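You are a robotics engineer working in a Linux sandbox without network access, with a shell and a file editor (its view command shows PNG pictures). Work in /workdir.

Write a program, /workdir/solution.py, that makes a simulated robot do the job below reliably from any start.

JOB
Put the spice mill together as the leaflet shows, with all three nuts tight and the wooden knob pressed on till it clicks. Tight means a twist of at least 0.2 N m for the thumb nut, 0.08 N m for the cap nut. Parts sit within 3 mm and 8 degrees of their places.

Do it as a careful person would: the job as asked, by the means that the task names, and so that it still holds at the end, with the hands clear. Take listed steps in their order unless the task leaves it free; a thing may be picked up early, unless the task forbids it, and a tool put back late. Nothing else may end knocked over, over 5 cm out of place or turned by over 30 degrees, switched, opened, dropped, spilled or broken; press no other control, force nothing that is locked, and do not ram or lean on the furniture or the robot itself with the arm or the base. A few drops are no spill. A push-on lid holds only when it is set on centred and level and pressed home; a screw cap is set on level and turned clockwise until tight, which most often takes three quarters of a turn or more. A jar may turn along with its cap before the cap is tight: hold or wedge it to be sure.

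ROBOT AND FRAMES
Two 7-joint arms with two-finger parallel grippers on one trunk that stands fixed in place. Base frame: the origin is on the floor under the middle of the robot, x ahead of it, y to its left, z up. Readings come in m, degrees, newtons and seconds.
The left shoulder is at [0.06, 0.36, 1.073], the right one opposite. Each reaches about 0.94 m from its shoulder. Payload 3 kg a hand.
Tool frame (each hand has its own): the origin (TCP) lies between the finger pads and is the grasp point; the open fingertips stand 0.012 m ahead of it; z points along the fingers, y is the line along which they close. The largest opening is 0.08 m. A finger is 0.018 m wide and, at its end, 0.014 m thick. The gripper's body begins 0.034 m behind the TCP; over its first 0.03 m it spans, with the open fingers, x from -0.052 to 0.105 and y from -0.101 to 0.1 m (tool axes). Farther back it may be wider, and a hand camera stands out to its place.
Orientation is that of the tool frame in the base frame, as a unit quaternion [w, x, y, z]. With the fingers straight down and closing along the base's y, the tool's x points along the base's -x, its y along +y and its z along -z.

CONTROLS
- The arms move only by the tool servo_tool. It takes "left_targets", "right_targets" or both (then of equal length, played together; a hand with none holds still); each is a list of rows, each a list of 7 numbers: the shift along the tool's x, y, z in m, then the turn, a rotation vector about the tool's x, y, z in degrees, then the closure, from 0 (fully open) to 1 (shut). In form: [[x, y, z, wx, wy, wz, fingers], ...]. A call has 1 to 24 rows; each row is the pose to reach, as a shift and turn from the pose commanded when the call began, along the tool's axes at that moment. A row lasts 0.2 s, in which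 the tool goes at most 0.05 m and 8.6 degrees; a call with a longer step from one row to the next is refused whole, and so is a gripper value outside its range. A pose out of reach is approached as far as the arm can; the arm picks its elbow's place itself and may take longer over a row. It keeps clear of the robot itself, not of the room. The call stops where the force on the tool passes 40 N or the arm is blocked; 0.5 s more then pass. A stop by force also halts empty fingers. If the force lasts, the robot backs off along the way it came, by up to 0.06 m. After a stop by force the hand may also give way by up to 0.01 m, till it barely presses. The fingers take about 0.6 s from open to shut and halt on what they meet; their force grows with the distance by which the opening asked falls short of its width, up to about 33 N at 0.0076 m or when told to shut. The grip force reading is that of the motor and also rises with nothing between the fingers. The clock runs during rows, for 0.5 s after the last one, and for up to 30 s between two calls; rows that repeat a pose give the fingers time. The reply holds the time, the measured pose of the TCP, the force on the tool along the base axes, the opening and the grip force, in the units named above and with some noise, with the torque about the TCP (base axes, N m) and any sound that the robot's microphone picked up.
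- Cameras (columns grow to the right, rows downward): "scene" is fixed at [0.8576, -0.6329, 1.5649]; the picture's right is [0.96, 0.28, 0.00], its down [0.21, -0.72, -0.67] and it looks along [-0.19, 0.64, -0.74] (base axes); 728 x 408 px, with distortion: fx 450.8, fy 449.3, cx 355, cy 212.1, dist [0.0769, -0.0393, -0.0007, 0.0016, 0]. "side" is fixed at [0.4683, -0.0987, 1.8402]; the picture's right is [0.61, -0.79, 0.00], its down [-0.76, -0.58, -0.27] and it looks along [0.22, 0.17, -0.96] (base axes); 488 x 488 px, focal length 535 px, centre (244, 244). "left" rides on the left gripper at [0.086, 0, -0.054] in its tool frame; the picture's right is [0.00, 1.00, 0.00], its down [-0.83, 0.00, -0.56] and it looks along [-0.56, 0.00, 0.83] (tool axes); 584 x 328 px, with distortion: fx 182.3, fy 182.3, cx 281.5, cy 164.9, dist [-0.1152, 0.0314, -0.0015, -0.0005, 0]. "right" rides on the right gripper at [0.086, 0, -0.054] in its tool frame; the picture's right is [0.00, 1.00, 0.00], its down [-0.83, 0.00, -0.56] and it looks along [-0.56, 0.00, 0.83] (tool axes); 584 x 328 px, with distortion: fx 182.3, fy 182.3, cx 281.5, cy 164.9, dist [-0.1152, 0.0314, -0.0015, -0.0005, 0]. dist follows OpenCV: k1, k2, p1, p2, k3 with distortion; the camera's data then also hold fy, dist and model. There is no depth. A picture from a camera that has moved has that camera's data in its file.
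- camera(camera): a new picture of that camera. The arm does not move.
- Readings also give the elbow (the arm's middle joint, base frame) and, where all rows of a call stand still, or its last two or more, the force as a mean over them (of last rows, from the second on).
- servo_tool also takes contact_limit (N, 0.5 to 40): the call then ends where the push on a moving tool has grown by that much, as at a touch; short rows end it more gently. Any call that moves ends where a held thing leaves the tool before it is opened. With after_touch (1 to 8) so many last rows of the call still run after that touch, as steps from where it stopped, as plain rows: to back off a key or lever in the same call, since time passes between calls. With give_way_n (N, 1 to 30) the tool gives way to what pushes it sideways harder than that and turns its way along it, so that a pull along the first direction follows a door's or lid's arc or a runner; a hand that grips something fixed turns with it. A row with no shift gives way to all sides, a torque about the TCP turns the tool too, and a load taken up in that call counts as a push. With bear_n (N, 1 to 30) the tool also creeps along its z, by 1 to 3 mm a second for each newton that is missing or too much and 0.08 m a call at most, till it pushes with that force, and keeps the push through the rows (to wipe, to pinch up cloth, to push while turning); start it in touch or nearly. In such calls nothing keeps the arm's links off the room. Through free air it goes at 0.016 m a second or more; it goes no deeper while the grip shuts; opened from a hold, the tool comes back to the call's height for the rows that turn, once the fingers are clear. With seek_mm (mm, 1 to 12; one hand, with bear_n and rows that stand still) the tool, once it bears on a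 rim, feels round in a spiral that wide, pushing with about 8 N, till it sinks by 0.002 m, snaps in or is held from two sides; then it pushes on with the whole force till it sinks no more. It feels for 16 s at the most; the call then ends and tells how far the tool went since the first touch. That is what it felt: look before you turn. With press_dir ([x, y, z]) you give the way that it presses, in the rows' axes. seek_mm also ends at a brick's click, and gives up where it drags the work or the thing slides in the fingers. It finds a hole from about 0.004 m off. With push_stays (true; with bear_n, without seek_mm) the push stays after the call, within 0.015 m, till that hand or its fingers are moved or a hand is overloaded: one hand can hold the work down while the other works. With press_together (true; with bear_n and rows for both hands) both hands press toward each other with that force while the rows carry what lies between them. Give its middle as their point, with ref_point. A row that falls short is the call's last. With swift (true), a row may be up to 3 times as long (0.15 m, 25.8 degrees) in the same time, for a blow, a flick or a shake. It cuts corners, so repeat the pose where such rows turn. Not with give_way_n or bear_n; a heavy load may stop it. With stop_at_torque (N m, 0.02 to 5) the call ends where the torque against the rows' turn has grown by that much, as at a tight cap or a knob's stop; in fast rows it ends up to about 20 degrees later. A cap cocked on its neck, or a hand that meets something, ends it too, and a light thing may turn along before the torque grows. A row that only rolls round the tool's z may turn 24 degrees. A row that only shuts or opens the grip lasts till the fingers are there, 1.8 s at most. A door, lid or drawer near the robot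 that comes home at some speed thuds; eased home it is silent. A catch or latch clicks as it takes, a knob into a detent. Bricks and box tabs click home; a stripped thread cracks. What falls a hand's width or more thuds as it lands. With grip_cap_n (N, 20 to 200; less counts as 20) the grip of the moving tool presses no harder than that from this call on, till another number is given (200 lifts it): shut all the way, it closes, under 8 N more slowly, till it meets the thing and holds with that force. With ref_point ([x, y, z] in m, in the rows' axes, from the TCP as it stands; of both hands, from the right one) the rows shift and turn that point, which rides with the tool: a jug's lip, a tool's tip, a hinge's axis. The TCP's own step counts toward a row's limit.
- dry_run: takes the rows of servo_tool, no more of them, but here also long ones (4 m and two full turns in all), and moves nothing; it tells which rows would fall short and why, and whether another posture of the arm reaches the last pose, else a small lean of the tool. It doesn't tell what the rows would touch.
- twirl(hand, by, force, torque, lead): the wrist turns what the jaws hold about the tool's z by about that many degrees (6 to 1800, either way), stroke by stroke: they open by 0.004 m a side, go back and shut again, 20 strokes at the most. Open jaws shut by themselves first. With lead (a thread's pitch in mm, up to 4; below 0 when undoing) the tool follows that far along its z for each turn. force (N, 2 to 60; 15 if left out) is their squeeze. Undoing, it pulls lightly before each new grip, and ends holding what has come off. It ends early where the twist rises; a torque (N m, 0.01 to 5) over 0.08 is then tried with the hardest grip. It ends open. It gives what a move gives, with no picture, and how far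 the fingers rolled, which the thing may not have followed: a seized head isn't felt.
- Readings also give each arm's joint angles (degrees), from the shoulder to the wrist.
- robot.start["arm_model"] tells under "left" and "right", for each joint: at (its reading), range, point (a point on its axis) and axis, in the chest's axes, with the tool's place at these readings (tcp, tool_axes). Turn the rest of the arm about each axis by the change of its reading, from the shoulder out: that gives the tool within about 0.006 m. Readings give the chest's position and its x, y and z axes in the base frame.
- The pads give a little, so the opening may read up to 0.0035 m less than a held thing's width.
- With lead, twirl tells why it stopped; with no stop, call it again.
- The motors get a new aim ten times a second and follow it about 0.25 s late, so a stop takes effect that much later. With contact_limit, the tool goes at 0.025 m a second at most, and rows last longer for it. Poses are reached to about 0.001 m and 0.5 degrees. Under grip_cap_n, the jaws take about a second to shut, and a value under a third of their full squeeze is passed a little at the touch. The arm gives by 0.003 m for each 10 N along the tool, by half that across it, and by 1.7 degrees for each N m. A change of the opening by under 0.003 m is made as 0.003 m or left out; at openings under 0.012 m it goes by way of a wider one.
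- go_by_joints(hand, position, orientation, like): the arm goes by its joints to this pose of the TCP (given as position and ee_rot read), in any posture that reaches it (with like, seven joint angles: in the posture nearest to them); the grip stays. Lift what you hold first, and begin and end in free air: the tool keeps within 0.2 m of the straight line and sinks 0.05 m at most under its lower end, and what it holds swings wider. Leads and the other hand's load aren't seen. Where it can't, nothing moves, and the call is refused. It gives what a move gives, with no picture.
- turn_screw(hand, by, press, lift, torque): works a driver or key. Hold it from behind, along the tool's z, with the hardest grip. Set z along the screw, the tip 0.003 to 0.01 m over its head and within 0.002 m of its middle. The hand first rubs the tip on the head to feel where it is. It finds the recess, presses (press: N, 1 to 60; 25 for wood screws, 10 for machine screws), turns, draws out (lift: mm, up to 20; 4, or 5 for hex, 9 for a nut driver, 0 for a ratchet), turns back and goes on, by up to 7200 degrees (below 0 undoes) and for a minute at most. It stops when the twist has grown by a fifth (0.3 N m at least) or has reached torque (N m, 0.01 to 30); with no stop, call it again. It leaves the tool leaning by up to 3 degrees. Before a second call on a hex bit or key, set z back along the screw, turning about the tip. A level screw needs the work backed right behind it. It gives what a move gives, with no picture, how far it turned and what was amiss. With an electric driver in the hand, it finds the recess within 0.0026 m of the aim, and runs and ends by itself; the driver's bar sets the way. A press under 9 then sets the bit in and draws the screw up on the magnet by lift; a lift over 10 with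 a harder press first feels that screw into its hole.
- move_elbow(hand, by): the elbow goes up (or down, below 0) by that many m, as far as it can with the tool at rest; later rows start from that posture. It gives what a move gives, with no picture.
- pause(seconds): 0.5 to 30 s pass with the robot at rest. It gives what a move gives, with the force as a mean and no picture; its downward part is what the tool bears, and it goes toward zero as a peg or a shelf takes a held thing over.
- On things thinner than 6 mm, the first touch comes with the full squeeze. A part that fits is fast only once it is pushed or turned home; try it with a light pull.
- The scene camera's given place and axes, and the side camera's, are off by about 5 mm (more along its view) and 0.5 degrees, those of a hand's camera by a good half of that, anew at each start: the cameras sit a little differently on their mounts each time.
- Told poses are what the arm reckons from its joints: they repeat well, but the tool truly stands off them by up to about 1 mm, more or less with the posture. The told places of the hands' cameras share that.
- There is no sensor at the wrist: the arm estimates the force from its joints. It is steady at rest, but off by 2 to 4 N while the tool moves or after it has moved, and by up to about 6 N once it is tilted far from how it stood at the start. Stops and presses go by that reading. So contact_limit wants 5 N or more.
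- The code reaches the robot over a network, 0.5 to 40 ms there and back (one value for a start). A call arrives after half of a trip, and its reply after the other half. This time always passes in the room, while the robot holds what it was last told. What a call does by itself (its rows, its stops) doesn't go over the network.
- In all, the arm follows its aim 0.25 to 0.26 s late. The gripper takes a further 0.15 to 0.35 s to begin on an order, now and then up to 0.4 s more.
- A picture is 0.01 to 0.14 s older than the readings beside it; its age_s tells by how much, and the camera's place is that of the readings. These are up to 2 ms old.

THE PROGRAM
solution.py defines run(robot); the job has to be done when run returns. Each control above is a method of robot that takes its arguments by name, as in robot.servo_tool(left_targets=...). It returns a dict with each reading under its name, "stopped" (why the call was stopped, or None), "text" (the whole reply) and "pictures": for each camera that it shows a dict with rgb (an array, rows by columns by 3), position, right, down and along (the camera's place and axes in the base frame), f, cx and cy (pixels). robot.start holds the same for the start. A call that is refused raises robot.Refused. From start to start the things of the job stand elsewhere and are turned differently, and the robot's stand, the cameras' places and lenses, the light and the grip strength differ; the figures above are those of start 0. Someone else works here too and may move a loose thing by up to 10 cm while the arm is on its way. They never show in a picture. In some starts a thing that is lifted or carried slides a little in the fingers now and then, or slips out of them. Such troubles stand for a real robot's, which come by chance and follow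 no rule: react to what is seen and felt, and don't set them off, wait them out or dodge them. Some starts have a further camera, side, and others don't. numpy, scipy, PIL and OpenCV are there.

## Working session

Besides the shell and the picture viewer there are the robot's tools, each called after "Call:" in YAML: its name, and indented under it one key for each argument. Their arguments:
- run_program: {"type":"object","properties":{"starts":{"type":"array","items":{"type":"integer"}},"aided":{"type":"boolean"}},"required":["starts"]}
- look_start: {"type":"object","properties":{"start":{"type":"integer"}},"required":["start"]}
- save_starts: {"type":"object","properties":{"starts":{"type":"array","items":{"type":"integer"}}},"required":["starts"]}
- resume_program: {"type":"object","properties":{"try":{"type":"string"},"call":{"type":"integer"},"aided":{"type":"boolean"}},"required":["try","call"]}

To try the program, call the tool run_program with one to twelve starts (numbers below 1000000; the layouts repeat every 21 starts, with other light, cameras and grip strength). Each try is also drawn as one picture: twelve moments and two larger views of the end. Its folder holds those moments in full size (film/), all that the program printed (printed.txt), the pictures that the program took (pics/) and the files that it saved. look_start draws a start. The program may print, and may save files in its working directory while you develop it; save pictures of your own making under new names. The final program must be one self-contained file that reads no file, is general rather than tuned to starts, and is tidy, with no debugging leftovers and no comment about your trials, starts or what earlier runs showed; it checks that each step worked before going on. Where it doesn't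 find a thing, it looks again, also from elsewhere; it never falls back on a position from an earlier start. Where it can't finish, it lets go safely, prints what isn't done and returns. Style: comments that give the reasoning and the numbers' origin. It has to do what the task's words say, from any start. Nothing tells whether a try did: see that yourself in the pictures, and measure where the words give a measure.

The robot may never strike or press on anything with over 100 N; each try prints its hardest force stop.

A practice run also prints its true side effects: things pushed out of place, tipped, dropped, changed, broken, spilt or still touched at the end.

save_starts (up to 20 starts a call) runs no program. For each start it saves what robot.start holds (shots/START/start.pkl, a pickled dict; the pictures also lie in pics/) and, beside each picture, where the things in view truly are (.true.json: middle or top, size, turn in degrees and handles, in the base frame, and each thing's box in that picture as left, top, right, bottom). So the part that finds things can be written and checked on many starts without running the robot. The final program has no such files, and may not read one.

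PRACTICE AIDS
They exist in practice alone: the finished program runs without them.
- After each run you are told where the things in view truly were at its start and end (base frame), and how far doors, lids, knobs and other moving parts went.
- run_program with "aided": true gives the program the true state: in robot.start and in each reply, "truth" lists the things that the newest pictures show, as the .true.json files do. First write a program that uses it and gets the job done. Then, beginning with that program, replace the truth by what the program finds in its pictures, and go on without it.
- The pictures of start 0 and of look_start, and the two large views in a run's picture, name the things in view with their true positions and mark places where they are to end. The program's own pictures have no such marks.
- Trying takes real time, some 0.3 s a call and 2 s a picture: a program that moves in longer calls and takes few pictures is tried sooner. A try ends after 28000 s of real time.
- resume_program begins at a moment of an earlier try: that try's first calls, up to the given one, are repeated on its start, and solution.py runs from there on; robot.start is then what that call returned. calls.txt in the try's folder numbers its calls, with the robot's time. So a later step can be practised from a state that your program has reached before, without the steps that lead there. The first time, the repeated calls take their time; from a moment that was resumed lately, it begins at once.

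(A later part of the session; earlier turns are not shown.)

```bash
cd /workdir && cat src/f_find.py src/g_bench.py src/h_eyes.py
```

```text
def ramp(values, zero, one):
    return np.clip((values - zero) / (one - zero), 0, 1)


def hued(centre, width, least, most=2.0):
    return lambda hue, saturation, _: (np.exp(-0.5 * (wrap(hue - centre) / width) ** 2) * ramp(saturation, least - 0.15, least)
                                       * ramp(saturation, most + 0.2, most))


# How much a pixel's hue, saturation and brightness look like each material. Glints on metal are paler and yellower.
MATERIALS = {"dark wood": hued(21, 6, 0.35), "pale wood": hued(34, 5, 0.28, 0.52), "red": hued(2, 8, 0.4), "blue": hued(220, 15, 0.3),
             "brass": lambda *tones: np.maximum(hued(40, 5, 0.55)(*tones), hued(57, 7, 0.25)(*tones)),
             "bronze": lambda *tones: np.maximum(hued(22, 5, 0.4)(*tones), hued(32, 5, 0.3)(*tones) * ramp(tones[2], 0.8, 1)),
             "iron": lambda _, saturation, light: ramp(saturation, 0.3, 0.18) * ramp(light, 0.65, 0.45),
             "steel": lambda _, saturation, light: ramp(saturation, 0.25, 0.14) * ramp(abs(light - 1), 0.1, 0.3) * ramp(light, 0.15, 0.35),
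             "table": lambda _, saturation, light: ramp(saturation, 0.25, 0.12) * ramp(light, 0.55, 0.85)}
# The table top as far as the arms get, in cells of 2 mm.
CELL = 2.0
CELLS = np.stack(np.meshgrid(np.arange(500, 1060, CELL), np.arange(-520, 560, CELL), [TABLE], indexing="ij"), -1)[:, :, 0]


def stencil(points):
    """A filter that is 1 in all over the footprint of points, and one that is so over a band round it."""
    half = int(np.hypot(*points[:, :2].T).max() / CELL) + 6
    inside = np.zeros((2 * half + 1,) * 2, np.uint8)
    inside[tuple(np.rint(points[:, :2].T / CELL).astype(int) + half)] = 1
    inside = cv2.morphologyEx(inside, cv2.MORPH_CLOSE, np.ones((3, 3), np.uint8))
    filled = np.uint8(binary_fill_holes(inside))
    band = grown(filled, 4) - grown(filled, 1)
    return np.float32(inside / inside.sum()), np.float32(band / band.sum())


class Search:
    """Looks for one part in several views, among the pixels that the (shape, pose) pairs in hiding leave open."""

    def __init__(self, views, part, hiding):
        self.views, self.part, self.hiding = views, part, hiding
        self.layers = [np.float32(np.dstack([MATERIALS[part.material](*view.tones), 1 - MATERIALS["table"](*view.tones), np.ones(view.rgb.shape[:2])])
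                                  * view.uncovered(hiding)[..., None]) for view in views]

    def swept(self, level):
        """The part's colour, and all that isn't table, laid onto a plane over the table.
        What truly lies in that plane falls onto itself from every view."""
        points, total = cv2.resize(CELLS, None, fx=0.25, fy=0.25, interpolation=cv2.INTER_AREA) + Z * level, 0
        for view, layers in zip(self.views, self.layers):
            pixels, weight = (cv2.resize(np.float32(coarse), CELLS.shape[1::-1]) for coarse in (view.project(points), view.worth(points)))
            total = total + cv2.remap(layers, pixels, None, cv2.INTER_LINEAR) * weight[..., None]
        return (total[..., i] / (total[..., 2] + 0.05) for i in (0, 1))

    def guesses(self, rest, near):
        """Poses at the three best places for the footprint of the part at rest, each with the yaws that fit there."""
        skin = rest(self.part.shape.skin)
        colour, clutter = self.swept(np.percentile(skin[:, 2], 70))
        yaws = np.arange(0, self.part.period if rest.lean < 1 or rest.lean > 179 else 360, 10 if np.ptp(skin) > 60 else 15)
        scores = np.array([cv2.filter2D(colour, -1, inside) - 0.4 * cv2.filter2D(colour + clutter, -1, band)
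                           for inside, band in (stencil(skin @ turn(Z, yaw).T) for yaw in yaws)])
        best = scores.max(0) * (1 if near is None else np.hypot(*(CELLS - near)[..., :2].T).T < 50)
        peaks = np.argwhere((best == maximum_filter(best, 13)) & (best > max(0.03, 0.6 * best.max())))
        for i, j in sorted(peaks, key=lambda peak: -best[tuple(peak)])[:3]:
            window = np.s_[max(i - 5, 0):i + 6, max(j - 5, 0):j + 6]
            for yaw, score in zip(yaws, scores):
                if score[window].max() > 0.85 * best[i, j]:
                    yield Pose.upright(CELLS[window].reshape(-1, 3)[score[window].argmax()], yaw) @ rest

    def judge(self, pose, reach=4):
        """Fit the edges from a guess; returns the merit, from 0 to 1, and the pose. Edges and colour count alike."""
        shape = self.part.shape
        middle, skin = pose(shape.middle), pose(shape.skin[::7])
        hiding = [(other, place) for other, place in self.hiding if flat(place.p - middle) < 200]
        worth = [view.shows(skin, hiding).mean() * view.worth(middle) for view in self.views]
        chosen = [i for i in np.argsort(worth)[-3:] if worth[i] > 0.3 * max(worth)]
        spins = self.part.period > 10 or 1 < pose.lean < 179
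        pose, quality = fit([self.views[i] for i in chosen], shape, pose, on_top(reach) + [("spin", Z, 8, middle)] * spins, hiding)
        inside, outside = np.zeros(3), np.zeros(3)
        for i in chosen:
            mask = self.views[i].silhouette(shape, pose)
            inside += self.layers[i][mask > 0].sum(0)
            outside += self.layers[i][grown(mask, 4) > grown(mask, 1)].sum(0)
        return (quality + inside[0] / (inside[2] + 1) - outside[0] / (outside[2] + 1)) / 2, pose

    def best(self, rests, near=None):
        return max((self.judge(pose) for rest in rests for pose in self.guesses(rest, near)), key=lambda found: found[0], default=(0, None))


def find_leaflet(views, hiding):
    """The leaflet's pose, or None: on its plane, and on no other, the print from all views falls together."""
    details = []
    for view in views:
        grey = np.log(view.rgb.mean(2) + 10)
        details.append((cv2.GaussianBlur(grey, (0, 0), 1.5) - cv2.GaussianBlur(grey, (0, 0), 6)) * view.uncovered(hiding))
    board = np.stack(np.meshgrid(np.arange(-500, 501, 5.0), [0], np.arange(25, 130, 5.0)), -1)[0]

    def agreement(pose):
        seen = np.array([cv2.remap(detail, np.float32(view.project(pose(board))), None, cv2.INTER_LINEAR) for view, detail in zip(views, details)])
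        return np.maximum(seen.sum(0) ** 2 - (seen ** 2).sum(0), 0).sum(1), (seen.sum(0) ** 2).sum() / (seen ** 2).sum()

    def standing(x, yaw):
        return Pose([x, 0, TABLE], turn(Z, yaw) @ turn(X, -LEAFLET_LEAN))

    x, yaw = max(itertools.product(range(860, 1050, 6), range(-110, -69, 3)), key=lambda option: agreement(standing(*option))[1])
    pose = max((standing(x + dx, yaw + by) for dx in range(-4, 5, 2) for by in (-1.5, 0, 1.5)), key=lambda pose: agreement(pose)[1])
    columns, gain = agreement(pose)
    middle = np.convolve(np.sqrt(columns), np.ones(83), "same").argmax()
    return pose @ Pose(X * board[middle, 0, 0]) if gain > 2 else None


class Mishap(Exception):
    """A step went wrong in a way that another attempt may put right."""


class Bench:
    """What stands on the table, and the arms' moves among it."""

    def __init__(self, robot):
        self.robot, self.parts = robot, make_parts()
        self.arms, self.case = [Arm(robot, "left"), Arm(robot, "right")], self.parts["case"]
        self.working = list(self.arms)  # the arms that are not parked

    def standing(self, *but):
        return [part for part in self.parts.values() if part.pose is not None and part not in but]

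    def loose(self, *but):
        return [part for part in self.standing(*but) if part.holds and not part.seated]

    def cloud(self, *but):
        return np.vstack([np.zeros((0, 3)), *(part.pose(part.shape.skin) for part in self.standing(*but))])

    def hiding(self, part, within=np.inf):
        """The neighbours that may hide some of part."""
        return [(other.shape, other.pose) for other in self.standing(part) if within == np.inf or flat(other.pose.p - part.pose.p) < within]

    def move_case(self, pose):
        """Take a new pose of the case; what is mounted on it goes along."""
        change = pose @ self.case.pose.inverse()
        for part in self.standing():
            if part.seated or part is self.case:
                part.pose = change @ part.pose

    def clearance(self, arm, tool, cloud):
        """The least gap between the hand with its load, at tool, and the points of cloud. A loose part
        may have been moved meanwhile, so the table counts as 30 mm higher."""
        cloud, boxes = cloud[cloud[:, 2] > tool.p[2] - 150], hand_boxes(arm.width)
        least = min(headroom(tool, boxes) - 30, gap(tool, boxes, cloud), wrist_gap(arm, tool, cloud))
        if arm.load:
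            shape, pose = arm.load.shape, tool @ arm.held
            least = min(least, pose(shape.points)[:, 2].min() - TABLE - 30, gap(pose, np.array([[shape.low, shape.high]]), cloud))
        return least

    def route(self, arm, start, goal):
        """The stations from start to goal: up, across at the lowest level that clears everything by 15 mm, and down."""
        cloud = self.cloud(arm.load)
        for level in range(int(min(start.p[2], goal.p[2])), 1120, 15):
            a, b = (pose.shifted(Z * max(0, level - pose.p[2])) for pose in (start, goal))
            if all(self.clearance(arm, tool, cloud) >= 15 for tool in arm.drawn_in(a, b)):
                break
        return [pose for before, pose in zip((start, a, b), (a, b, goal)) if np.linalg.norm(pose.p - before.p) + pose.angle_to(before) > 0.5]

    def aloft(self, arm, pose):
        """pose, raised to where a move by the joints clears the mill and the leaflet: it may sink by 50 mm and stray by 200."""
        pose = pose.shifted(Z * max(0, 1070 - pose.p[2]))
        while pose.p[0] > 760 or stretch(arm.shoulder, pose) > 690:
            pose = pose.shifted(-10 * heading(bearing(pose.p - arm.shoulder)))
        return pose

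    def go(self, arm, goal, *then):
        """Bring the tool to goal, in a posture from which it can go on through then. Straight moves let
        the elbow wander and may wind the wrist up to its stops; a move by the joints puts that right.
        That move goes high, so with a load it is made only if there is no other way."""
        joints = arm.read("joint angles")
        wound = abs(joints[2]) > 60 or abs(joints[4]) > 110
        if wound and not arm.load or not arm.can(*self.route(arm, arm.pose, goal), *then):
            self.note("unwind", arm, joints)
            arm.move(*self.route(arm, arm.pose, self.aloft(arm, arm.pose)))
            if arm.reply["stopped"]:
                raise Mishap(f"the {arm.name} arm was held up on its way")
            arm.unwind(self.aloft(arm, goal))
            self.note("unwound", arm, arm.read("joint angles"))
        if arm.load and arm.empty or not arm.move(*self.route(arm, arm.pose, goal)):
            raise Mishap(f"the {arm.name} arm was held up on its way")

    def travel(self, arm, goal, *then):
        """As go, with the other arm out of the way."""
        for other in [other for other in self.working if other is not arm]:
            self.park(other)
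        self.working = [arm]
        self.go(arm, goal, *then)

    def park(self, arm):
        """Take the arm off the table, to its own side."""
        toward = np.clip(arm.winding(arm.pose) * arm.side, 70, 180) * arm.side
        self.go(arm, Pose([610, 430 * arm.side, 1090], pointing(toward)))
        self.working = [other for other in self.working if other is not arm]


def eye_pose(target, distance, toward, tilt):
    """The tool's pose that puts target in the middle of the hand camera's picture."""
    R = pointing(toward, tilt)
    return Pose(target - R @ (CAMERA.p + CAMERA.R[:, 2] * distance), R)


class Eyes(Bench):
    """Finding things with the hands' cameras."""

    # A thing that is there has a merit of 0.6 to 0.9, a chance likeness one of 0.35 at most.
    FOUND = 0.45

    def __init__(self, robot):
        super().__init__(robot)
        self.calibrated, self.ground = False, None  # ground: where things have stood, so that there is table for sure
        self.setbacks = 0  # the failed attempts at the step in hand

    def view_from(self, arm, pose):
        """A picture from pose, or from as near it as reach and room allow."""
        cloud = self.cloud(arm.load)
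        while stretch(arm.shoulder, pose) > 700 or self.clearance(arm, pose, cloud) < 15:
            pose = pose.shifted(-5 * heading(bearing(pose.p - arm.shoulder)) if stretch(arm.shoulder, pose) > 700 else Z * 5)
        self.travel(arm, pose)
        return arm.look()

    def sweep(self, arm):
        """Six views of the arm's half of the table from 300 mm over it. Each setback shifts them, to see round what hid a thing."""
        aside = (0, 45, -45)[self.setbacks % 3]
        ys = [55 + arm.side * out + aside for out in (350, 205, 60)]
        arm.fingers(80)
        return [self.view_from(arm, Pose([x, y, 975], pointing(0, tilt))) for x, tilt, row in ((676, 20, ys), (780, 35, ys[::-1])) for y in row]

    def calibrate(self, arm, sweep):
        """Find how the arm's camera truly sits on its mount. Four views of the case with the wrist turned
        differently tell its shift; those of the sweep, which have the case off to one side, tell its roll."""
        case, out = self.case.pose, bearing(self.case.pose.p - arm.shoulder)
        views = [self.view_from(arm, eye_pose(case([0, 0, 100]), distance, out + twist * arm.side, tilt))
                 for twist, tilt, distance in ((0, 45, 200), (0, 20, 220), (90, 0, 210), (180, 0, 210))]
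        for view in views:
            view.camera = view.told
        # Each view alone finds the case off by the camera's shift, turned as the camera was.
        seen = [fit([view], CASE, case, [*on_top(10), ("slide", Z, 10)])[0].p for view in views]
        solution = np.linalg.lstsq(np.vstack([np.c_[np.eye(3, 2), -view.told.R] for view in views]), np.concatenate(seen - Z * TABLE), rcond=None)[0]
        mount, case, _ = fit_mount(views, Pose(solution[2:]), CASE, Pose([*solution[:2], TABLE], case.R), (2.5, 1.5, 1.0))
        arm.mount, case, quality = fit_mount(views + sweep, mount, CASE, case, (4, 2.5, 1.5, 1.0, 0.8))
        self.note("mount", arm, case, quality)
        if quality < 0.6:
            raise Mishap("the case was not seen well")
        self.move_case(case)
        return views

    def find_case(self, views):
        search = Search(views, self.case, [(part.shape, part.pose) for part in self.standing() if part.shape is LEAFLET])
        merit, pose = search.judge(self.case.pose) if self.calibrated else (0, None)
        if merit < self.FOUND:
            merit, pose = search.best(self.case.rests[:1])
        self.note("found", self.case, merit, pose)
        if merit < 0.3:
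            raise Mishap("the case was not found")
        # From above it looks the same both ways round; the drawer's slot is on the side that can be worked from.
        pose = pose.turned(Z, 180 * (pose.R[0, 1] < 0))
        self.case.pose = self.case.pose or pose
        self.move_case(pose)

    def examine(self, part, near):
        """Find out how part lies, from three close views of the place near."""
        arm = min(self.arms, key=lambda arm: flat(near - arm.shoulder) + 60 * (arm not in self.working))
        out, spot = bearing(near - arm.shoulder), np.array([*near[:2], TABLE])
        arm.fingers(80)
        views = [self.view_from(arm, eye_pose(spot + heading(out + way) * 55, 160, out, 38)) for way in (180, 75, -75)]
        merit, pose = Search(views, part, self.hiding(part)).best(part.rests, spot)
        self.note("examined", part, merit, pose, views)
        part.pose, part.astray = (pose, False) if merit > self.FOUND else (None, True)

    def find(self, views, part):
        """Look for part all over the table. What may have fallen over, or is in doubt, gets a closer look."""
        search = Search(views, part, self.hiding(part))
        merit, pose = (0, None) if part.astray or part.shape is SHAFT else search.best(part.rests[:1])
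        if merit > self.FOUND + 0.1:
            part.pose = pose
        else:
            merit, pose = search.best(part.rests)
            if merit > 0.2:
                self.examine(part, pose(part.shape.middle))
        self.note("found", part, merit, part.pose)

    def survey(self):
        """Look over the whole table, and take the place of everything that isn't mounted anew."""
        sweeps = {arm: self.sweep(arm) for arm in self.arms[::-1]}
        views = [view for sweep in sweeps.values() for view in sweep]
        self.note("survey", views)
        self.find_case(views)
        if not self.calibrated:
            ahead = [self.calibrate(arm, sweeps[arm])[0] for arm in self.arms]
            self.parts["leaflet"].pose = find_leaflet(ahead + [view for sweep in sweeps.values() for view in sweep[3:]], [(CASE, self.case.pose)])
            self.calibrated = True
        for part in self.loose():
            if self.over_seat(part):
                self.inspect(self.working[0], part)
        wanted = [part for part in self.parts.values() if part.material and part is not self.case and not part.seated]
        for part in wanted:
            if part.pose is not None and not self.over_seat(part):
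                merit, pose = Search(views, part, self.hiding(part)).judge(part.pose)
                self.note("found", part, merit, pose)
                part.pose = pose if merit > self.FOUND and not part.astray else None
        # What is astray comes last, when all else is accounted for.
        for part in sorted(wanted, key=lambda part: part.astray):
            if part.pose is None and part.shape is SHAFT and self.parts["holder"].pose is not None:
                standing = self.parts["holder"].pose.shifted(Z * 7)
                merit, pose = Search(views, part, self.hiding(part)).judge(standing)
                self.note("found", part, merit, pose)
                part.pose, part.astray = (standing, False) if merit > 0.3 else (None, True)
            if part.pose is None:
                self.find(views, part)
        missing = [part.name for part in wanted if part.pose is None]
        if missing and self.setbacks < 3:
            raise Mishap(f"not found: {', '.join(missing)}")
        self.ground = self.ground or Delaunay(self.cloud(self.parts["leaflet"])[::20, :2])

    def confirm(self, arm, part, reach):
        """Look at part from where the hand is, and take its place from that picture."""
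        yaw = reach if part.period > 90 or part.tipped else {CONE: 30, RING: 8}.get(part.shape) if reach > 3 else None
        view, middle = arm.look(), part.pose(part.shape.middle)
        guesses = [part.pose] + [part.pose.turned(Z, 180, part.pose([41.5, 0, 0]))] * (part.shape is CRANK and reach > 3 and not part.tipped)
        pose, quality = max((fit([view], part.shape, guess, on_top(reach) + [("spin", Z, yaw, middle)] * (yaw is not None), self.hiding(part, 130))
                             for guess in guesses), key=lambda found: found[1])
        self.note("confirm", view, part, pose, quality)
        # After a setback the part has just been found again, so a poor view of it is believed sooner.
        if quality < max(0.5 - 0.06 * self.setbacks, 0.3):
            raise Mishap(f"the {part.name} is not where it was")
        part.pose = pose

    def see_case(self, view, reach=3, hiding=()):
        """Take the case's place anew, as this view has it."""
        case, quality = fit([view], CASE, self.case.pose, on_top(reach, reach / 2), [*hiding, *self.hiding(self.case, 100)])
        self.note("case", case.p - self.case.pose.p, case.yaw - self.case.pose.yaw, quality)
        if quality < 0.55:
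            raise Mishap("the case is not where it was")
        self.move_case(case)
        return view

    def sight(self, arm):
        """Measure the held part and the case in one picture, so that the camera's own errors cancel."""
        part, view, tool = arm.load, arm.look(), arm.pose
        pads = unit(tool.R[:, 1] * [1, 1, 0])
        freedoms = [("slide", np.cross(pads, Z), 3), ("slide", pads, 1)] + [("spin", Z, 2)] * (part.shape in (CRANK, BRIDGE, DRAWER))
        pose, quality = fit([view], part.shape, tool @ arm.held, freedoms)
        # Its height shows only in its size, so a slide in the fingers is believed only where it fits clearly better.
        slid, slid_quality = fit([view], part.shape, (tool @ arm.held).shifted(-Z * 3), [*freedoms, ("slide", Z, 6)])
        self.note("sight", view, arm, pose, quality, slid, slid_quality)
        if slid.p[2] < pose.p[2] - 3 and slid_quality > quality + 0.12:
            pose, quality = slid, slid_quality
        arm.held = tool.inverse() @ pose
        if quality < 0.3:
            raise Mishap(f"the {part.name} sits askew in the fingers")
        return self.see_case(view, 4, [(part.shape, pose)])

    def overlook(self, arm, height):
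        """A view of the mill at that height, from 30 degrees off the vertical and clear of the fingers."""
        out = bearing(self.case.pose.p - arm.shoulder) + (10 + 15 * (self.setbacks % 2)) * arm.side
        return self.view_from(arm, eye_pose(self.case.pose([0, 0, max(height, 110)]) - heading(out) * 70, 170, out, 45))

    def seat_of(self, part):
        """Where part belongs, in the case's axes. Cone and crank are keyed to the shaft, and the knob goes with the crank."""
        if part.shape is KNOB and self.parts["crank"].seated:
            return self.case.pose.inverse() @ self.parts["crank"].pose @ Pose([85, 0, 10])
        if part.shape in (CONE, CRANK) and self.parts["shaft"].seated:
            return part.seat.turned(Z, wrap(self.parts["shaft"].pose.yaw - self.case.pose.yaw, 60))
        return part.seat

    def over_seat(self, part):
        return part.entry > 0 and flat(part.pose.p - self.case.pose(self.seat_of(part).p)) < 10 and part.pose.p[2] > TABLE + 50

    def inspect(self, arm, part):
        """See how high part, let go over its seat, has come to rest; it counts as seated, as caught higher up, or as astray."""
        view = self.see_case(self.overlook(arm, part.seat.p[2]))
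        # A nut stays on the start of its thread until it is turned, and the knob on its catch until it is pressed.
        rest = Pose.upright(self.case.pose(self.seat_of(part).p + Z * {NUT: 6, CAP: 6, KNOB: 3}.get(part.shape, 0)), part.pose.yaw)
        start, freedoms = rest.shifted(Z * 6), [("slide", Z, 14)]
        if part.shape is CRANK:  # without the cap nut its far end droops by up to 13 degrees
            start, freedoms = start.turned(rest.R[:, 1], 7), [*freedoms, ("spin", rest.R[:, 1], 7), ("spin", Z, 4)]
        pose, quality = fit([view], part.shape, start, freedoms, self.hiding(part, 130))
        high = pose.p[2] - rest.p[2]
        self.note("inspect", view, part, pose, high, quality)
        part.seated, part.astray = quality > 0.35 and high < 4, quality <= 0.35
        part.pose = None if part.astray else Pose.upright(rest.p + Z * high * (not part.seated), pose.yaw)

    def turn_crank(self, pose):
        """Take a new pose of the mounted crank; the knob goes along."""
        self.parts["crank"].pose, knob = pose, self.parts["knob"]
        if knob.seated:
            knob.pose = self.case.pose @ self.seat_of(knob)

    def see_crank(self, view, reach, hiding=()):
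        """Take the mounted crank's turn anew, and its slack on the shaft. Until the cap nut is down, its far end droops."""
        crank = self.parts["crank"]
        hiding = [*hiding, *((part.shape, part.pose) for part in self.standing(crank) if part.seated and part.pose.p[2] > crank.pose.p[2] + 5)]
        droop = 0 if self.parts["cap nut"].turned > 2000 else 6
        guesses = [crank.pose.turned(Z, by) for by in (range(0, 360, 24) if self.setbacks and reach > 10 else [0])]  # a mishap may have swung it
        pose, quality = max((fit([view], CRANK, guess.turned(guess.R[:, 1], droop), [("spin", Z, reach), ("spin", guess.R[:, 1], droop + 1), ("slide", guess.R[:, 0], 1)], hiding)
                             for guess in guesses), key=lambda found: found[1])
        self.note("confirm", view, crank, pose, quality)
        if quality < 0.4:
            raise Mishap("the crank is not where it was")
        self.turn_crank(Pose.upright(pose.p, pose.yaw))
```

```bash
cd /workdir && cat src/i_hands.py
```

```text
class Hands(Eyes):
    """Taking parts up and setting them down."""

    keep_clear = np.zeros((0, 3))  # points where nothing may be set down

    def takes(self, part, holds, *ignoring):
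        return grips(self.arms, part, part.pose, self.cloud(part, *ignoring), holds)

    def within_grasp(self, part, *ignoring):
        return bool(self.takes(part, [*part.holds, *part.spare_holds, *fallen_holds(part)], *ignoring))

    def feasible(self, options, pose):
        """The first of the plans in options, for a part at pose, that the arm's joints allow."""
        for plan in options[:40:4]:
            if all(plan.arm.posture(place @ plan.grip) is not None for place in (pose, plan.goal)):
                return plan
        return None

    def free_spots(self, part, keep_clear):
        """Places on the table where part can be set down with room round it, the best first."""
        spots = np.array([(x, y, TABLE) for x in range(630, 800, 20) for y in range(-320, 381, 20)], float)
        spots = spots[self.ground.find_simplex(spots[:, :2]) >= 0]
        size = np.linalg.norm((part.shape.high - part.shape.low)[:2 + part.tipped])
        free = cKDTree(np.vstack([self.cloud(part), keep_clear])[:, :2]).query(spots[:, :2])[0] - size / 2
        merit = np.minimum(free, 50) - 0.05 * np.linalg.norm(spots - part.pose.p, axis=1)
        chosen = []
        for index in np.argsort(-merit):
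            if free[index] > 5 and all(flat(spots[index] - spot) > 50 for spot in chosen):
                chosen.append(spots[index])
        return chosen

    def staging(self, part, keep_clear, seat, way):
        """A plan that sets part down at a free spot, if seat is given at one from which it can be brought there."""
        cloud, takes = self.cloud(part), self.takes(part, [*part.holds, *part.spare_holds])
        middle = (part.shape.low + part.shape.high) / 2 * [1, 1, 0]
        spins = sorted(range(0, part.period, 20), key=lambda spin: abs(wrap(spin, part.period)))
        for spot in self.free_spots(part, keep_clear) if takes and part.shape is not SHAFT else ():
            options = []
            for spin in spins if part.period > 90 else [0]:
                goal = Pose.upright(spot, part.pose.yaw + spin) @ Pose(-middle)
                first = plans(part, takes, goal, cloud)
                if first:
                    second = plans(part, grips(self.arms, part, goal, cloud, part.holds), seat, cloud, way) if seat else []
                    if second or not seat:
                        options.append((first[0].cost + (second[0].cost if seat else 0), first, second, goal))
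            for _, first, second, goal in sorted(options, key=lambda option: option[0])[:3]:
                plan = self.feasible(first, part.pose)
                if plan and (not seat or self.feasible(second, goal)):
                    return plan
        return None

    def righting(self, part, keep_clear):
        """A plan that turns a fallen part about the line of the pinch. The hand tilts through 82 degrees at most, so what
        lies upside down is first laid on its side, and best with its foot away from the robot."""
        turnings = []
        for ((arm, hold), costs), rest in itertools.product(self.takes(part, fallen_holds(part)).items(), part.rests):
            ups = np.array([rest.R[2] @ turn(Z, spin) * sign for spin in range(0, 360, part.period) for sign in (1, -1)[:1 + part.reversible]])
            nearness, tilt = max(((ups @ hold.tool.R @ pointing(0, tilt)[2]).max(), tilt) for tilt in range(-30, 53, 2))
            amiss = np.degrees(np.arccos(min(nearness, 1)))
            place = Pose(R=pointing(0, tilt)) @ hold.tool.inverse()
            place = place.shifted(-place(part.shape.middle) * [1, 1, 0] - Z * place(part.shape.points)[:, 2].min())
            # Where the fingers would meet the table first, the part is let go a few millimetres over it.
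            lift = max(0, 2 - headroom((place @ hold.tool).shifted(Z * TABLE), hand_boxes(hold.width)))
            stage = int(rest.lean > 12) + int(rest.lean > 135)
            if amiss < (35 if stage else 20) and lift < 9:
                turnings.append((costs[0] + 20 * stage + rest.lean / 8 + amiss / 3 + lift, stage, arm, hold, place.shifted(Z * lift)))
        cloud, spots, options = self.cloud(part), self.free_spots(part, keep_clear)[:3], []
        for cost, stage, arm, hold, place in sorted(turnings, key=lambda turning: turning[0])[:8]:
            for goal in (Pose.upright(spot, yaw) @ place for spot in spots for yaw in range(0, 360, 30)):
                inward = abs(wrap(bearing(-goal.R[:, 2]) - bearing(goal.p - arm.shoulder))) * (stage == 1)
                options.append(Plan(cost + inward / 15 + effort(arm, goal @ hold.tool, hold.width + 6, cloud), arm, hold.tool, hold.width, goal))
        return self.feasible(sorted((plan for plan in options if plan.cost < np.inf), key=lambda plan: plan.cost), part.pose)

    def pick(self, part, plan):
        """Grasp part as plan says and lift it. False if it stands elsewhere than was thought, so that it needs a new plan."""
        arm, thought = plan.arm, part.pose
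        arm.fingers(opening_for(plan.width))
        taking, placing = part.pose @ plan.grip, plan.goal @ plan.grip
        self.travel(arm, taking.shifted(Z * 48), taking, placing.shifted(Z * part.entry), placing)
        self.confirm(arm, part, 8)
        if flat(part.pose.p - thought.p) > 4 or part.pose.angle_to(thought) > 8:
            return False
        for height in (22, 0):
            if not arm.move((part.pose @ plan.grip).shifted(Z * height), step=5, contact_limit=7):
                raise Mishap(f"the fingers did not get down to the {part.name}")
            self.confirm(arm, part, 1.5)
        arm.settle(part.pose @ plan.grip)
        arm.fingers(0)
        self.note("grasped", arm, plan.width)
        if arm.empty or abs(arm.width - plan.width) > (5 if part.tipped else 2.5):
            raise Mishap(f"the fingers did not get the {part.name}")
        if not self.over_seat(part):
            part.taken_from = part.pose
        # The pads have drawn the part to their middle.
        held = arm.pose.inverse() @ part.pose
        arm.load, arm.held, part.pose = part, held.shifted(Y * (plan.grip.inverse().p[1] - held.p[1])), None
        if not arm.move(arm.pose.shifted(Z * 25), step=5, contact_limit=10):
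            raise Mishap(f"the {part.name} was held up or lost")
        return True

    def lower(self, arm, tool, beyond=2.5):
        """Go down to tool until something bears the part; returns how far over tool that was."""
        for _ in range(4):
            before = arm.pose.p[2]
            arm.move(tool.shifted(-Z * beyond), step=4, contact_limit=6)
            if arm.empty:
                raise Mishap(f"the {arm.load.name} was lost")
            # The force reading wanders by a few newtons, so a stop counts only if the hand then gets no farther.
            if arm.pose.p[2] < tool.p[2] + 1 or arm.pose.p[2] > before - 0.6:
                break
        return arm.pose.p[2] - tool.p[2]

    def release(self, arm, way=Z, by=50):
        """Open the jaws a little and draw the hand away."""
        part, arm.load = arm.load, None
        part.pose = arm.pose @ arm.held
        arm.fingers(arm.width + 6)
        if not arm.withdraw(way * by):
            raise Mishap(f"the hand caught on something as it left the {part.name}")

    def set_down(self, arm, goal):
        """Let the held part go on the table, at goal."""
        part, tool = arm.load, goal @ arm.held.inverse()
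        self.travel(arm, tool.shifted(Z * 30), tool)
        self.lower(arm, tool, 1.0)
        self.release(arm)
        part.pose = part.pose.shifted(Z * (goal.p[2] - part.pose.p[2]))

    def set_aside(self, part, keep_clear, seat=None, way=Z):
        """Move part to a free spot, away from the points of keep_clear. If it has fallen over, turn it toward upright."""
        for _ in range(4):
            tipped = part.tipped
            plan = self.staging(part, keep_clear, seat, way) or (self.righting(part, keep_clear) if tipped else None)
            self.note("plan", part, plan)
            if plan is None:
                break
            if self.pick(part, plan):
                self.set_down(plan.arm, plan.goal)
                if tipped:
                    self.examine(part, part.pose(part.shape.middle))
                else:
                    part.pose = Pose.upright(part.pose.p, part.pose.yaw)
                return
        raise Mishap(f"the {part.name} could not be moved")

    def clear_way(self, swept, *but):
        """Set aside the loose parts that stand within 4 mm of the points of swept."""
        tree = cKDTree(swept)
        for part in self.loose(*but, self.parts["shaft"]):
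            if tree.query(part.pose(part.shape.skin))[0].min() < 4:
                self.set_aside(part, swept)

    def rake(self, bar):
        """The bridge can be pinched only from the side or from above, where the arm's reach is short.
        Fingers that point outward reach farther: they go down behind it and draw it nearer."""
        out = bar.pose.R[:, 1] * np.sign(bar.pose.R[0, 1])
        fixed = self.cloud(*self.loose())
        pull = next((d for d in range(10, 150, 10) if grips(self.arms, bar, bar.pose.shifted(-out * d), fixed, bar.holds)), 140) + 10
        skin = bar.pose(BRIDGE.skin)
        self.clear_way(np.vstack([skin - out * d for d in range(0, pull + 22, 4)]), bar)
        cloud, options = self.cloud(bar), []
        for arm, tilt, along in itertools.product(self.arms, (25, 35, 45), (0, -12, 12)):
            # The fingertips' lowest corners run 2 mm over the table, and their backs meet the bar's upper edge.
            sin, cos = np.sin(np.radians(tilt)), np.cos(np.radians(tilt))
            touch = Pose(bar.pose(X * along) + out * (13 + 8 * sin / cos + 9 * cos - 12 * sin) + Z * (2 + 9 * sin + 12 * cos), pointing(bearing(out), tilt))
            cost = max(effort(arm, touch.shifted(out * d), 60, cloud) for d in (8, -pull / 2, -pull))
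            options.append((cost + tilt / 20 + abs(along) / 10, arm, bar.pose.inverse() @ touch))
        cost, arm, touch = min(options, key=lambda option: option[0])
        self.note("rake", arm, pull, cost)
        if cost == np.inf:
            raise Mishap("the bridge is out of reach")
        arm.fingers(60)
        self.travel(arm, (bar.pose @ touch).shifted(out * 8 + Z * 45))
        self.confirm(arm, bar, 8)
        touch = bar.pose @ touch
        done = arm.move(touch.shifted(out * 8), touch.shifted(-out * pull), step=5, contact_limit=10)
        bar.pose = bar.pose.shifted(out * min(0, (arm.pose.p - touch.p) @ out))
        arm.move(arm.pose.shifted(out * 4), arm.pose.shifted(out * 4 + Z * 45))
        if not done:
            raise Mishap("the bridge could not be drawn nearer")
        self.confirm(arm, bar, 8)

    def make_room(self, part):
        """Move the neighbour that keeps the hand from part, or draw part nearer."""
        neighbours = sorted(self.loose(part, self.parts["shaft"]), key=lambda other: flat(other.pose.p - part.pose.p))[:3]
        for group in (*itertools.combinations(neighbours, 1), *itertools.combinations(neighbours, 2)):
            if self.within_grasp(part, *group):
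                around = np.vstack([part.pose(part.shape.skin[::5]) + heading(way) * 45 for way in range(0, 360, 45)])
                return [self.set_aside(other, np.vstack([around, self.keep_clear])) for other in group]
        if part.shape is not BRIDGE:
            raise Mishap(f"no hand can get at the {part.name}")
        self.rake(part)

    def fetch(self, part, seat, way=Z):
        """Get part into a hand, held so that it can go to seat; returns the plan."""
        for _ in range(12):
            if part.pose is None:
                raise Mishap(f"the {part.name} was not found")
            # The shaft can't stand by itself, so if it has fallen it goes straight from the table to its seat.
            takes = self.takes(part, fallen_holds(part) if part.shape is SHAFT and part.tipped else [] if part.tipped else part.holds)
            plan = self.feasible(plans(part, takes, seat, self.cloud(part), way), part.pose)
            self.note("plan", part, plan)
            if plan:
                if self.pick(part, plan):
                    return plan
            elif self.within_grasp(part) and (part.tipped or part.shape is not SHAFT):
                self.set_aside(part, self.keep_clear, seat, way)
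            else:
                self.make_room(part)
        raise Mishap(f"the {part.name} could not be taken")
```

```bash
cd /workdir && cat src/j_job.py; ls runs | tail -5
```

```text
def spiral(step, rings):
    """Offsets round a point, nearest first."""
    return [heading(360 * (k + 0.5 * ring) / (6 * ring)) * step * ring for ring in range(1, rings + 1) for k in range(6 * ring)]


class Job(Hands):
    """The steps of the leaflet."""

    def draw_case(self):
        """Nuts are turned by the upright left hand, which reaches 795 mm from its shoulder. While a stud stands farther off,
        slide the case nearer by the wall beside the drawer's slot: pulled higher up, it would tip."""
        def reach(shift):
            hovers = self.case.pose([[STUDS[0], 0, 216], [STUDS[1], 0, 216], [0, 0, 248]])
            return max(stretch(self.arms[0].shoulder, Pose(point + shift, pointing(0))) for point in hovers)

        for _ in range(3):
            if reach(0) < 714:
                return
            case, holder = self.case.pose, cKDTree(self.cloud(self.case, *self.loose()))
            plate, front, out = case(CASE.skin[CASE.skin[:, 2] < 30]), case @ Pose([0, -52, 14]), -case.R[:, 1]
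            shifts = (heading(way) * by for by in range(6, 130, 3) for way in (160, 170, 150, 180, 190, 200))
            shift = next((shift for shift in shifts if reach(shift) < 709 and holder.query(plate + shift)[0].min() > 5), None)
            if shift is None:
                break
            self.clear_way(np.vstack([*(plate + shift * share for share in (0.3, 0.6, 1, 1.3)),
                                      *(front.shifted(shift * share + out * 110)(DRAWER.skin) for share in (0, 1))]))
            # At these tilts the fingers get so far into the slot, under its upper edge.
            pinch = [Pose([x, depth - 52, 30.7], pointing(90, tilt)) for x in (-45.4, 45.4) for tilt, depth in ((55, 8), (50, 6), (45, 3))]
            cloud = self.cloud(self.case)
            _, arm, grip = min(((max(effort(arm, (case @ grip).shifted(by), 56, cloud, out) for by in (0, shift)), arm, grip)
                                for arm in self.arms for grip in pinch if gap(grip, hand_boxes(56)[8:], CASE.skin) > 4), key=lambda option: option[0])
            self.note("draw", arm, shift, _, grip)
            arm.fingers(56)
            self.travel(arm, (case @ grip).shifted(out * 45 + Z * 20), case @ grip, (case @ grip).shifted(shift + out * 45))
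            self.see_case(arm.look())
            grip = self.case.pose @ grip
            if arm.move(grip.shifted(out * 30), grip, step=5, contact_limit=7):
                # The case takes about 14 N to slide, and lags by the arm's give.
                arm.fingers(0)
                arm.move(grip.shifted(shift + 5 * unit(shift)), step=3, contact_limit=35)
                arm.fingers(56)
                self.note("drawn", arm, shift, arm.pose.p - grip.p)
                self.move_case(self.case.pose.shifted((arm.pose.p - grip.p) * [1, 1, 0] - 2 * unit(shift)))
            arm.withdraw(out * 30)
            arm.withdraw(out * 15 + Z * 20)
            self.see_case(self.overlook(arm, 60), 12)
        if reach(0) >= 714:
            raise Mishap("the case stands too far off")

    def feel_in(self, arm, goal):
        """Lower the held part to goal. Where it catches, try again a little to the side or, if it is keyed, turned."""
        part = arm.load
        tool = goal.shifted(Z * part.short) @ arm.held.inverse()
        lift = 13 if part.shape is KNOB else 2  # the crank's end springs back up
        over, lowest, trials = part.entry + 2 - part.short - lift, np.inf, [(np.zeros(3), 0)]
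        for _ in range(45):
            offset, spin = trials.pop(0)
            aim = tool.turned(Z, spin, goal.p).shifted(offset)
            arm.settle(aim.shifted(Z * (over + lift)), 0.5)
            over = self.lower(arm, aim)
            self.note("insert", arm, part, over + part.short, offset, spin)
            if over < 0.6 * (part.ledge - part.short):
                return
            if over < lowest - 3:
                # The fits leave half a millimetre all round, which steps of 0.9 mm can't miss.
                keyed = part.shape in (CONE, CRANK) and over + part.short < part.ledge + 6
                lowest, trials = over, [(offset, spin + by) for by in (10, -10, 20, -20, 30) if keyed] + [(offset + by, spin) for by in spiral(0.9, 3)]
            arm.move(arm.pose.shifted(Z * lift))
            if not trials:
                break
        raise Mishap(f"the {part.name} does not go onto its place")

    def mount(self, part):
        """Bring part down the shaft, a stud or the crank's pin to its seat."""
        if part.seated:
            return
        goal = self.case.pose @ self.seat_of(part)
        if part.shape is CRANK:
            goal = min((goal.turned(Z, spin) for spin in (0, -60, 60)), key=lambda goal: abs(wrap(goal.yaw - self.fence_bearing(goal))))
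        plan = self.fetch(part, goal.shifted(Z * part.short))
        arm, spin = plan.arm, plan.goal.yaw - (self.case.pose @ self.seat_of(part)).yaw
        tool = plan.goal @ arm.held.inverse()
        self.travel(arm, tool.shifted(Z * (part.entry + 8 - part.short)), tool)
        view = self.sight(arm)
        if part.shape is KNOB:
            self.arms[0].heard = self.arms[1].heard = ""
            self.see_crank(view, 3, [(KNOB, arm.pose @ arm.held)])
        self.feel_in(arm, (self.case.pose @ self.seat_of(part)).turned(Z, spin))
        self.release(arm)
        self.inspect(arm, part)
        if not part.seated:
            raise Mishap(f"the {part.name} is not down on its place")
        if part.shape is CONE:
            self.parts["shaft"].pose = Pose.upright(self.parts["shaft"].pose.p, part.pose.yaw)

    def slide_in(self, drawer):
        """Slide the drawer most of the way into its slot."""
        def tool(across, out, up, tip=0):
            return self.case.pose @ drawer.seat.shifted([across, -out, up]).turned(X, tip) @ arm.held.inverse()

        if drawer.seated:
            return
        case = self.case.pose
        self.keep_clear = np.vstack([(case @ drawer.seat.shifted(-Y * out))(DRAWER.skin) for out in (120, 92, 52)])
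        self.clear_way(self.keep_clear, drawer)
        arm = self.fetch(drawer, case @ drawer.seat.shifted(-Y * 14), -case.R[:, 1]).arm
        self.keep_clear = np.zeros((0, 3))
        self.travel(arm, tool(0, 90, 12), tool(0, 90, 0), tool(0, 0, 0))
        self.sight(arm)
        # The slot is hardly 1.5 mm higher than the drawer, so its far end, tipped down by a degree, rides in on the base plate.
        for across, up in ((0, 0), (0.9, 0), (-0.9, 0), (0, -1), (0, 1), (1.8, 0), (-1.8, 0), (1, -1), (-1, -1), (1, 1), (-1, 1), (0, 2), (0, -2)):
            arm.settle(tool(across, 86, up + 0.8, -1), 0.5)
            entered = arm.move(tool(across, 72, up + 0.8, -1), step=2.5, contact_limit=6)
            self.note("slide", arm, drawer, entered, across, up)
            if arm.empty:
                raise Mishap("the drawer was lost")
            # The fingers stand 10 mm ahead of the drawer's front panel, so they let go 14 mm out.
            for _ in range(3 * entered):
                if arm.move(tool(across, 14, up + 0.2), step=4, contact_limit=7):
                    break
            self.note("slid", arm, drawer, (self.case.pose @ drawer.seat).inverse()((arm.pose @ arm.held).p))
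            if flat(arm.pose.p - tool(across, 14, 0).p) < 20:
                drawer.seated = True
                return self.release(arm, -case.R[:, 1], 40)
        arm.move(tool(0, 90, 2), step=4, contact_limit=10)
        raise Mishap("the drawer does not go into its slot")

    def push_home(self, drawer):
        """Push the drawer's front panel, on both sides of its knob, until the case stops it."""
        into, touch = self.case.pose.R[:, 1], drawer.seat @ Pose([0, -25.5, 36], pointing(90, 45))
        arm = min(self.arms, key=lambda arm: strain(arm, self.case.pose @ touch) + 5 * (arm not in self.working))
        arm.fingers(36)
        self.travel(arm, (self.case.pose @ touch).shifted(-into * 50), self.case.pose @ touch)
        self.see_case(arm.look())
        home = self.case.pose @ touch
        for _ in range(3):
            arm.move(home.shifted(into * 3), step=3, contact_limit=6)
            out = (home.p - arm.pose.p) @ into
            self.note("pushed", arm, drawer, out)
            arm.move(arm.pose.shifted(-into * 8))
            if out < 1.5:
                break
        drawer.pose = (self.case.pose @ drawer.seat).shifted(-into * max(out, 0))
        arm.withdraw(-into * 20)
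        if out > 2.5:
            raise Mishap("the drawer is not home")

    def over_nut(self, nut, toward, alone=True):
        """Bring the upright left hand's open fingers round nut, with the camera toward that bearing."""
        arm = self.arms[0]
        arm.fingers(36)
        tool = Pose(nut.pose([0, 0, 17]), pointing(toward))
        (self.travel if alone else self.go)(arm, tool.shifted(Z * 43), tool)
        self.see_case(arm.look())
        self.confirm(arm, nut, 2.5)
        tool = Pose(nut.pose([0, 0, 17]), tool.R)
        if not arm.move(tool, step=5, contact_limit=7):
            raise Mishap(f"the fingers did not get round the {nut.name}")
        arm.settle(tool, 0.4)
        return arm

    def run_down(self, arm, nut, least, stroke):
        """Turn nut down its thread, 6 turns of 1 mm, until the twist has twice in a row passed least (N m)."""
        upright, stops, begun = arm.pose.R, 0, nut.turned
        while stops < 2 or nut.turned < 1800:
            if stops > 3 or nut.turned > max(begun, 2160) + 2400:
                raise Mishap(f"the {nut.name} does not come tight")
            # A third more than least is asked, and a tenth more if the grip or the crank's hexagon won't bear that.
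            # While the nut runs freely a light squeeze does, which drags the mill about less.
            arm.reply = self.robot.twirl(hand=arm.name, by=float(np.clip(2050 - nut.turned, 90, stroke)), lead=1.0,
                                         force=15 if nut.turned < 2000 else 60, torque=least * (1.35 if nut.turned < 3300 else 1.1))
            self.note("twirl", arm, nut.turned)
            stops = stops + 1 if "torque asked" in str(arm.reply["stopped"]) else 0
            nut.turned += max(arm.reply.get("fingers rolled", 0), 10)
            nut.pose = Pose([*nut.pose.p[:2], TABLE + nut.seat.p[2] + max(6 - nut.turned / 360, 0)])
            arm.move(Pose(nut.pose([0, 0, 17]), upright), contact_limit=10)
        arm.withdraw(Z * 45)

    def tighten_thumb_nut(self, nut):
        self.run_down(self.over_nut(nut, bearing(nut.pose.p - self.arms[0].shoulder) + 130), nut, 0.2, 900)

    def fence_bearing(self, crank):
        """The way in which a crank at that pose should point for the right hand to get at its end."""
        return bearing(self.arms[1].shoulder - crank.p) + 50

    def tighten_cap_nut(self, cap):
        """The shaft would turn along with the cap nut, so the right hand has the crank's end between its fingers.
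        It comes from the side and low: until the cap nut is down, that end hangs by up to 19 mm."""
        right, crank = self.arms[1], self.parts["crank"]
        right.fingers(70)
        self.see_crank(self.see_case(self.overlook(right, crank.seat.p[2])), 15)
        easy = self.fence_bearing(crank.pose)
        fence = Pose.upright(crank.pose([85, 0, -2]), easy + np.clip(wrap(crank.pose.yaw - easy), -16, 16)) @ Pose(X * 5, pointing(0, -55))
        out = heading(fence.yaw)
        self.travel(right, fence.shifted(out * 25 + Z * 40), fence)
        if not right.move(fence, step=5, contact_limit=7):
            raise Mishap("the fingers did not get round the crank")
        right.fingers(26)
        self.note("fenced", right)
        self.working = list(self.arms)
        # Strokes of a quarter turn keep the two hands' cameras apart.
        self.run_down(self.over_nut(cap, fence.yaw + 225, alone=False), cap, 0.08, 90)
        right.fingers(50)
        right.withdraw(out * 40)

    def aim(self, crank):
        """Turn the crank by the tight cap nut until it points along the bridge, as on the leaflet."""
        cap, arm = self.parts["cap nut"], self.arms[0]
        for tolerance in (1.3, 1.3, 1.3, 1.3, 6):  # 1.3 degrees are 2 mm at the knob
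            self.travel(arm, Pose(cap.pose([0, 0, 60]), pointing(crank.pose.yaw + 180)))
            self.see_crank(self.see_case(arm.look()), 15)
            by = wrap(self.case.pose.yaw - crank.pose.yaw)
            self.note("aim", by)
            if abs(by) < tolerance:
                return
            tool = self.over_nut(cap, crank.pose.yaw + 180).pose
            arm.fingers(0)
            arm.move(tool.turned(Z, by), contact_limit=15)
            self.turn_crank(crank.pose.turned(Z, wrap(arm.winding(arm.pose) - arm.winding(tool))))
            arm.fingers(36)
            arm.withdraw(Z * 43)
        raise Mishap("the crank does not stay where it is turned")

    def press(self, knob):
        """Press on the knob's top with the shut fingertips until it clicks; in a grip it would slide first."""
        crank, arm = self.parts["crank"], self.arms[1]
        arm.fingers(0)
        self.see_crank(self.see_case(self.overlook(arm, knob.seat.p[2])), 15)
        # The tilted fingertips' lowest edge lies along the crank, because the knob's top leans out by 6 mm as the crank gives.
        R, outward = pointing(crank.pose.yaw + 90, 25), crank.pose.R[:, 0]
        touch = Pose(knob.pose([0, 0, 38]) - R @ [-9, 0, 12], R)
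        self.travel(arm, touch.shifted(Z * 15), touch)
        arm.move(touch.shifted(Z * 2), step=5, contact_limit=7)
        way = [touch.shifted(outward * min(depth / 2, 6) - Z * depth) for depth in range(0, 34, 2)]
        for force in (22, 30, 34):
            if not any("snap" in each.heard for each in self.arms):
                arm.play(way, contact_limit=force)
                self.note("press", arm, arm.pose.p - touch.p)
                arm.move(way[6], touch.shifted(Z * 2), step=3)
        arm.withdraw(Z * 30)
        if not any("snap" in each.heard for each in self.arms):
            raise Mishap("the knob did not click")

    def let_go(self):
        """Put back what is held, take note of what was lost, and lift the open hands."""
        for arm in list(self.working):
            arm.reply = self.robot.pause(seconds=0.5)
            part = arm.load
            if part and not arm.empty:
                if part.shape is SHAFT and part.taken_from.lean < 12:
                    self.travel(arm, part.taken_from.shifted(Z * 28) @ arm.held.inverse())
                    self.feel_in(arm, part.taken_from)
                    self.release(arm)
                else:
                    self.set_down(arm, part.taken_from)
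                part.astray = True
                continue
            if part:
                arm.load, part.pose, part.astray = None, arm.pose @ arm.held, True
                if not self.over_seat(part):
                    part.pose = None
            arm.fingers(arm.width + 8)
            if arm.pose.p[2] < 1000:
                arm.withdraw(Z * 45)

    def attempt(self, step, *things):
        """Do a step. After a mishap, look the table over anew and try again."""
        for self.setbacks in range(8):
            try:
                if self.setbacks:
                    self.let_go()
                if self.setbacks or self.ground is None:
                    self.survey()
                step(*things)
                return True
            except (Mishap, self.robot.Refused, ValueError) as mishap:
                self.note("mishap", mishap)
                print(f"setback: {mishap}")
        return False

    def steps(self):
        """What is to be done, in the leaflet's order: a description, a method and its arguments."""
        part = self.parts
        yield "bring the case within reach", self.draw_case
        yield "slide the drawer in", self.slide_in, part["drawer"]
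        yield "push the drawer home", self.push_home, part["drawer"]
        for name in ("shaft", "cone", "ring", "hopper", "bridge", "bush", "thumb nut", "second thumb nut"):
            yield f"mount the {name}", self.mount, part[name]
        for name in ("second thumb nut", "thumb nut"):
            yield f"tighten the {name}", self.tighten_thumb_nut, part[name]
        for name in ("spacer", "crank", "cap nut"):
            yield f"mount the {name}", self.mount, part[name]
        yield "tighten the cap nut", self.tighten_cap_nut, part["cap nut"]
        yield "turn the crank along the bridge", self.aim, part["crank"]
        yield "set the knob on", self.mount, part["knob"]
        yield "press the knob home", self.press, part["knob"]
        yield "check the crank's turn", self.aim, part["crank"]

    def finish(self):
        """Leave with empty hands, clear of the table."""
        for _ in range(3):
            try:
                self.let_go()
                return [self.park(arm) for arm in list(self.working)]
            except (Mishap, self.robot.Refused) as mishap:
                print(f"setback: {mishap}")


def run(robot):
    job = Job(robot)
    steps = list(job.steps())
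    while steps and job.attempt(*steps[0][1:]):
        job.note("done", steps[0])
        steps.pop(0)
    job.finish()
    print("not done: " + "; ".join(step[0] for step in steps) if steps else "the spice mill is put together")
028_start12
029_start12
029_start2
030_start12
030_start2
```

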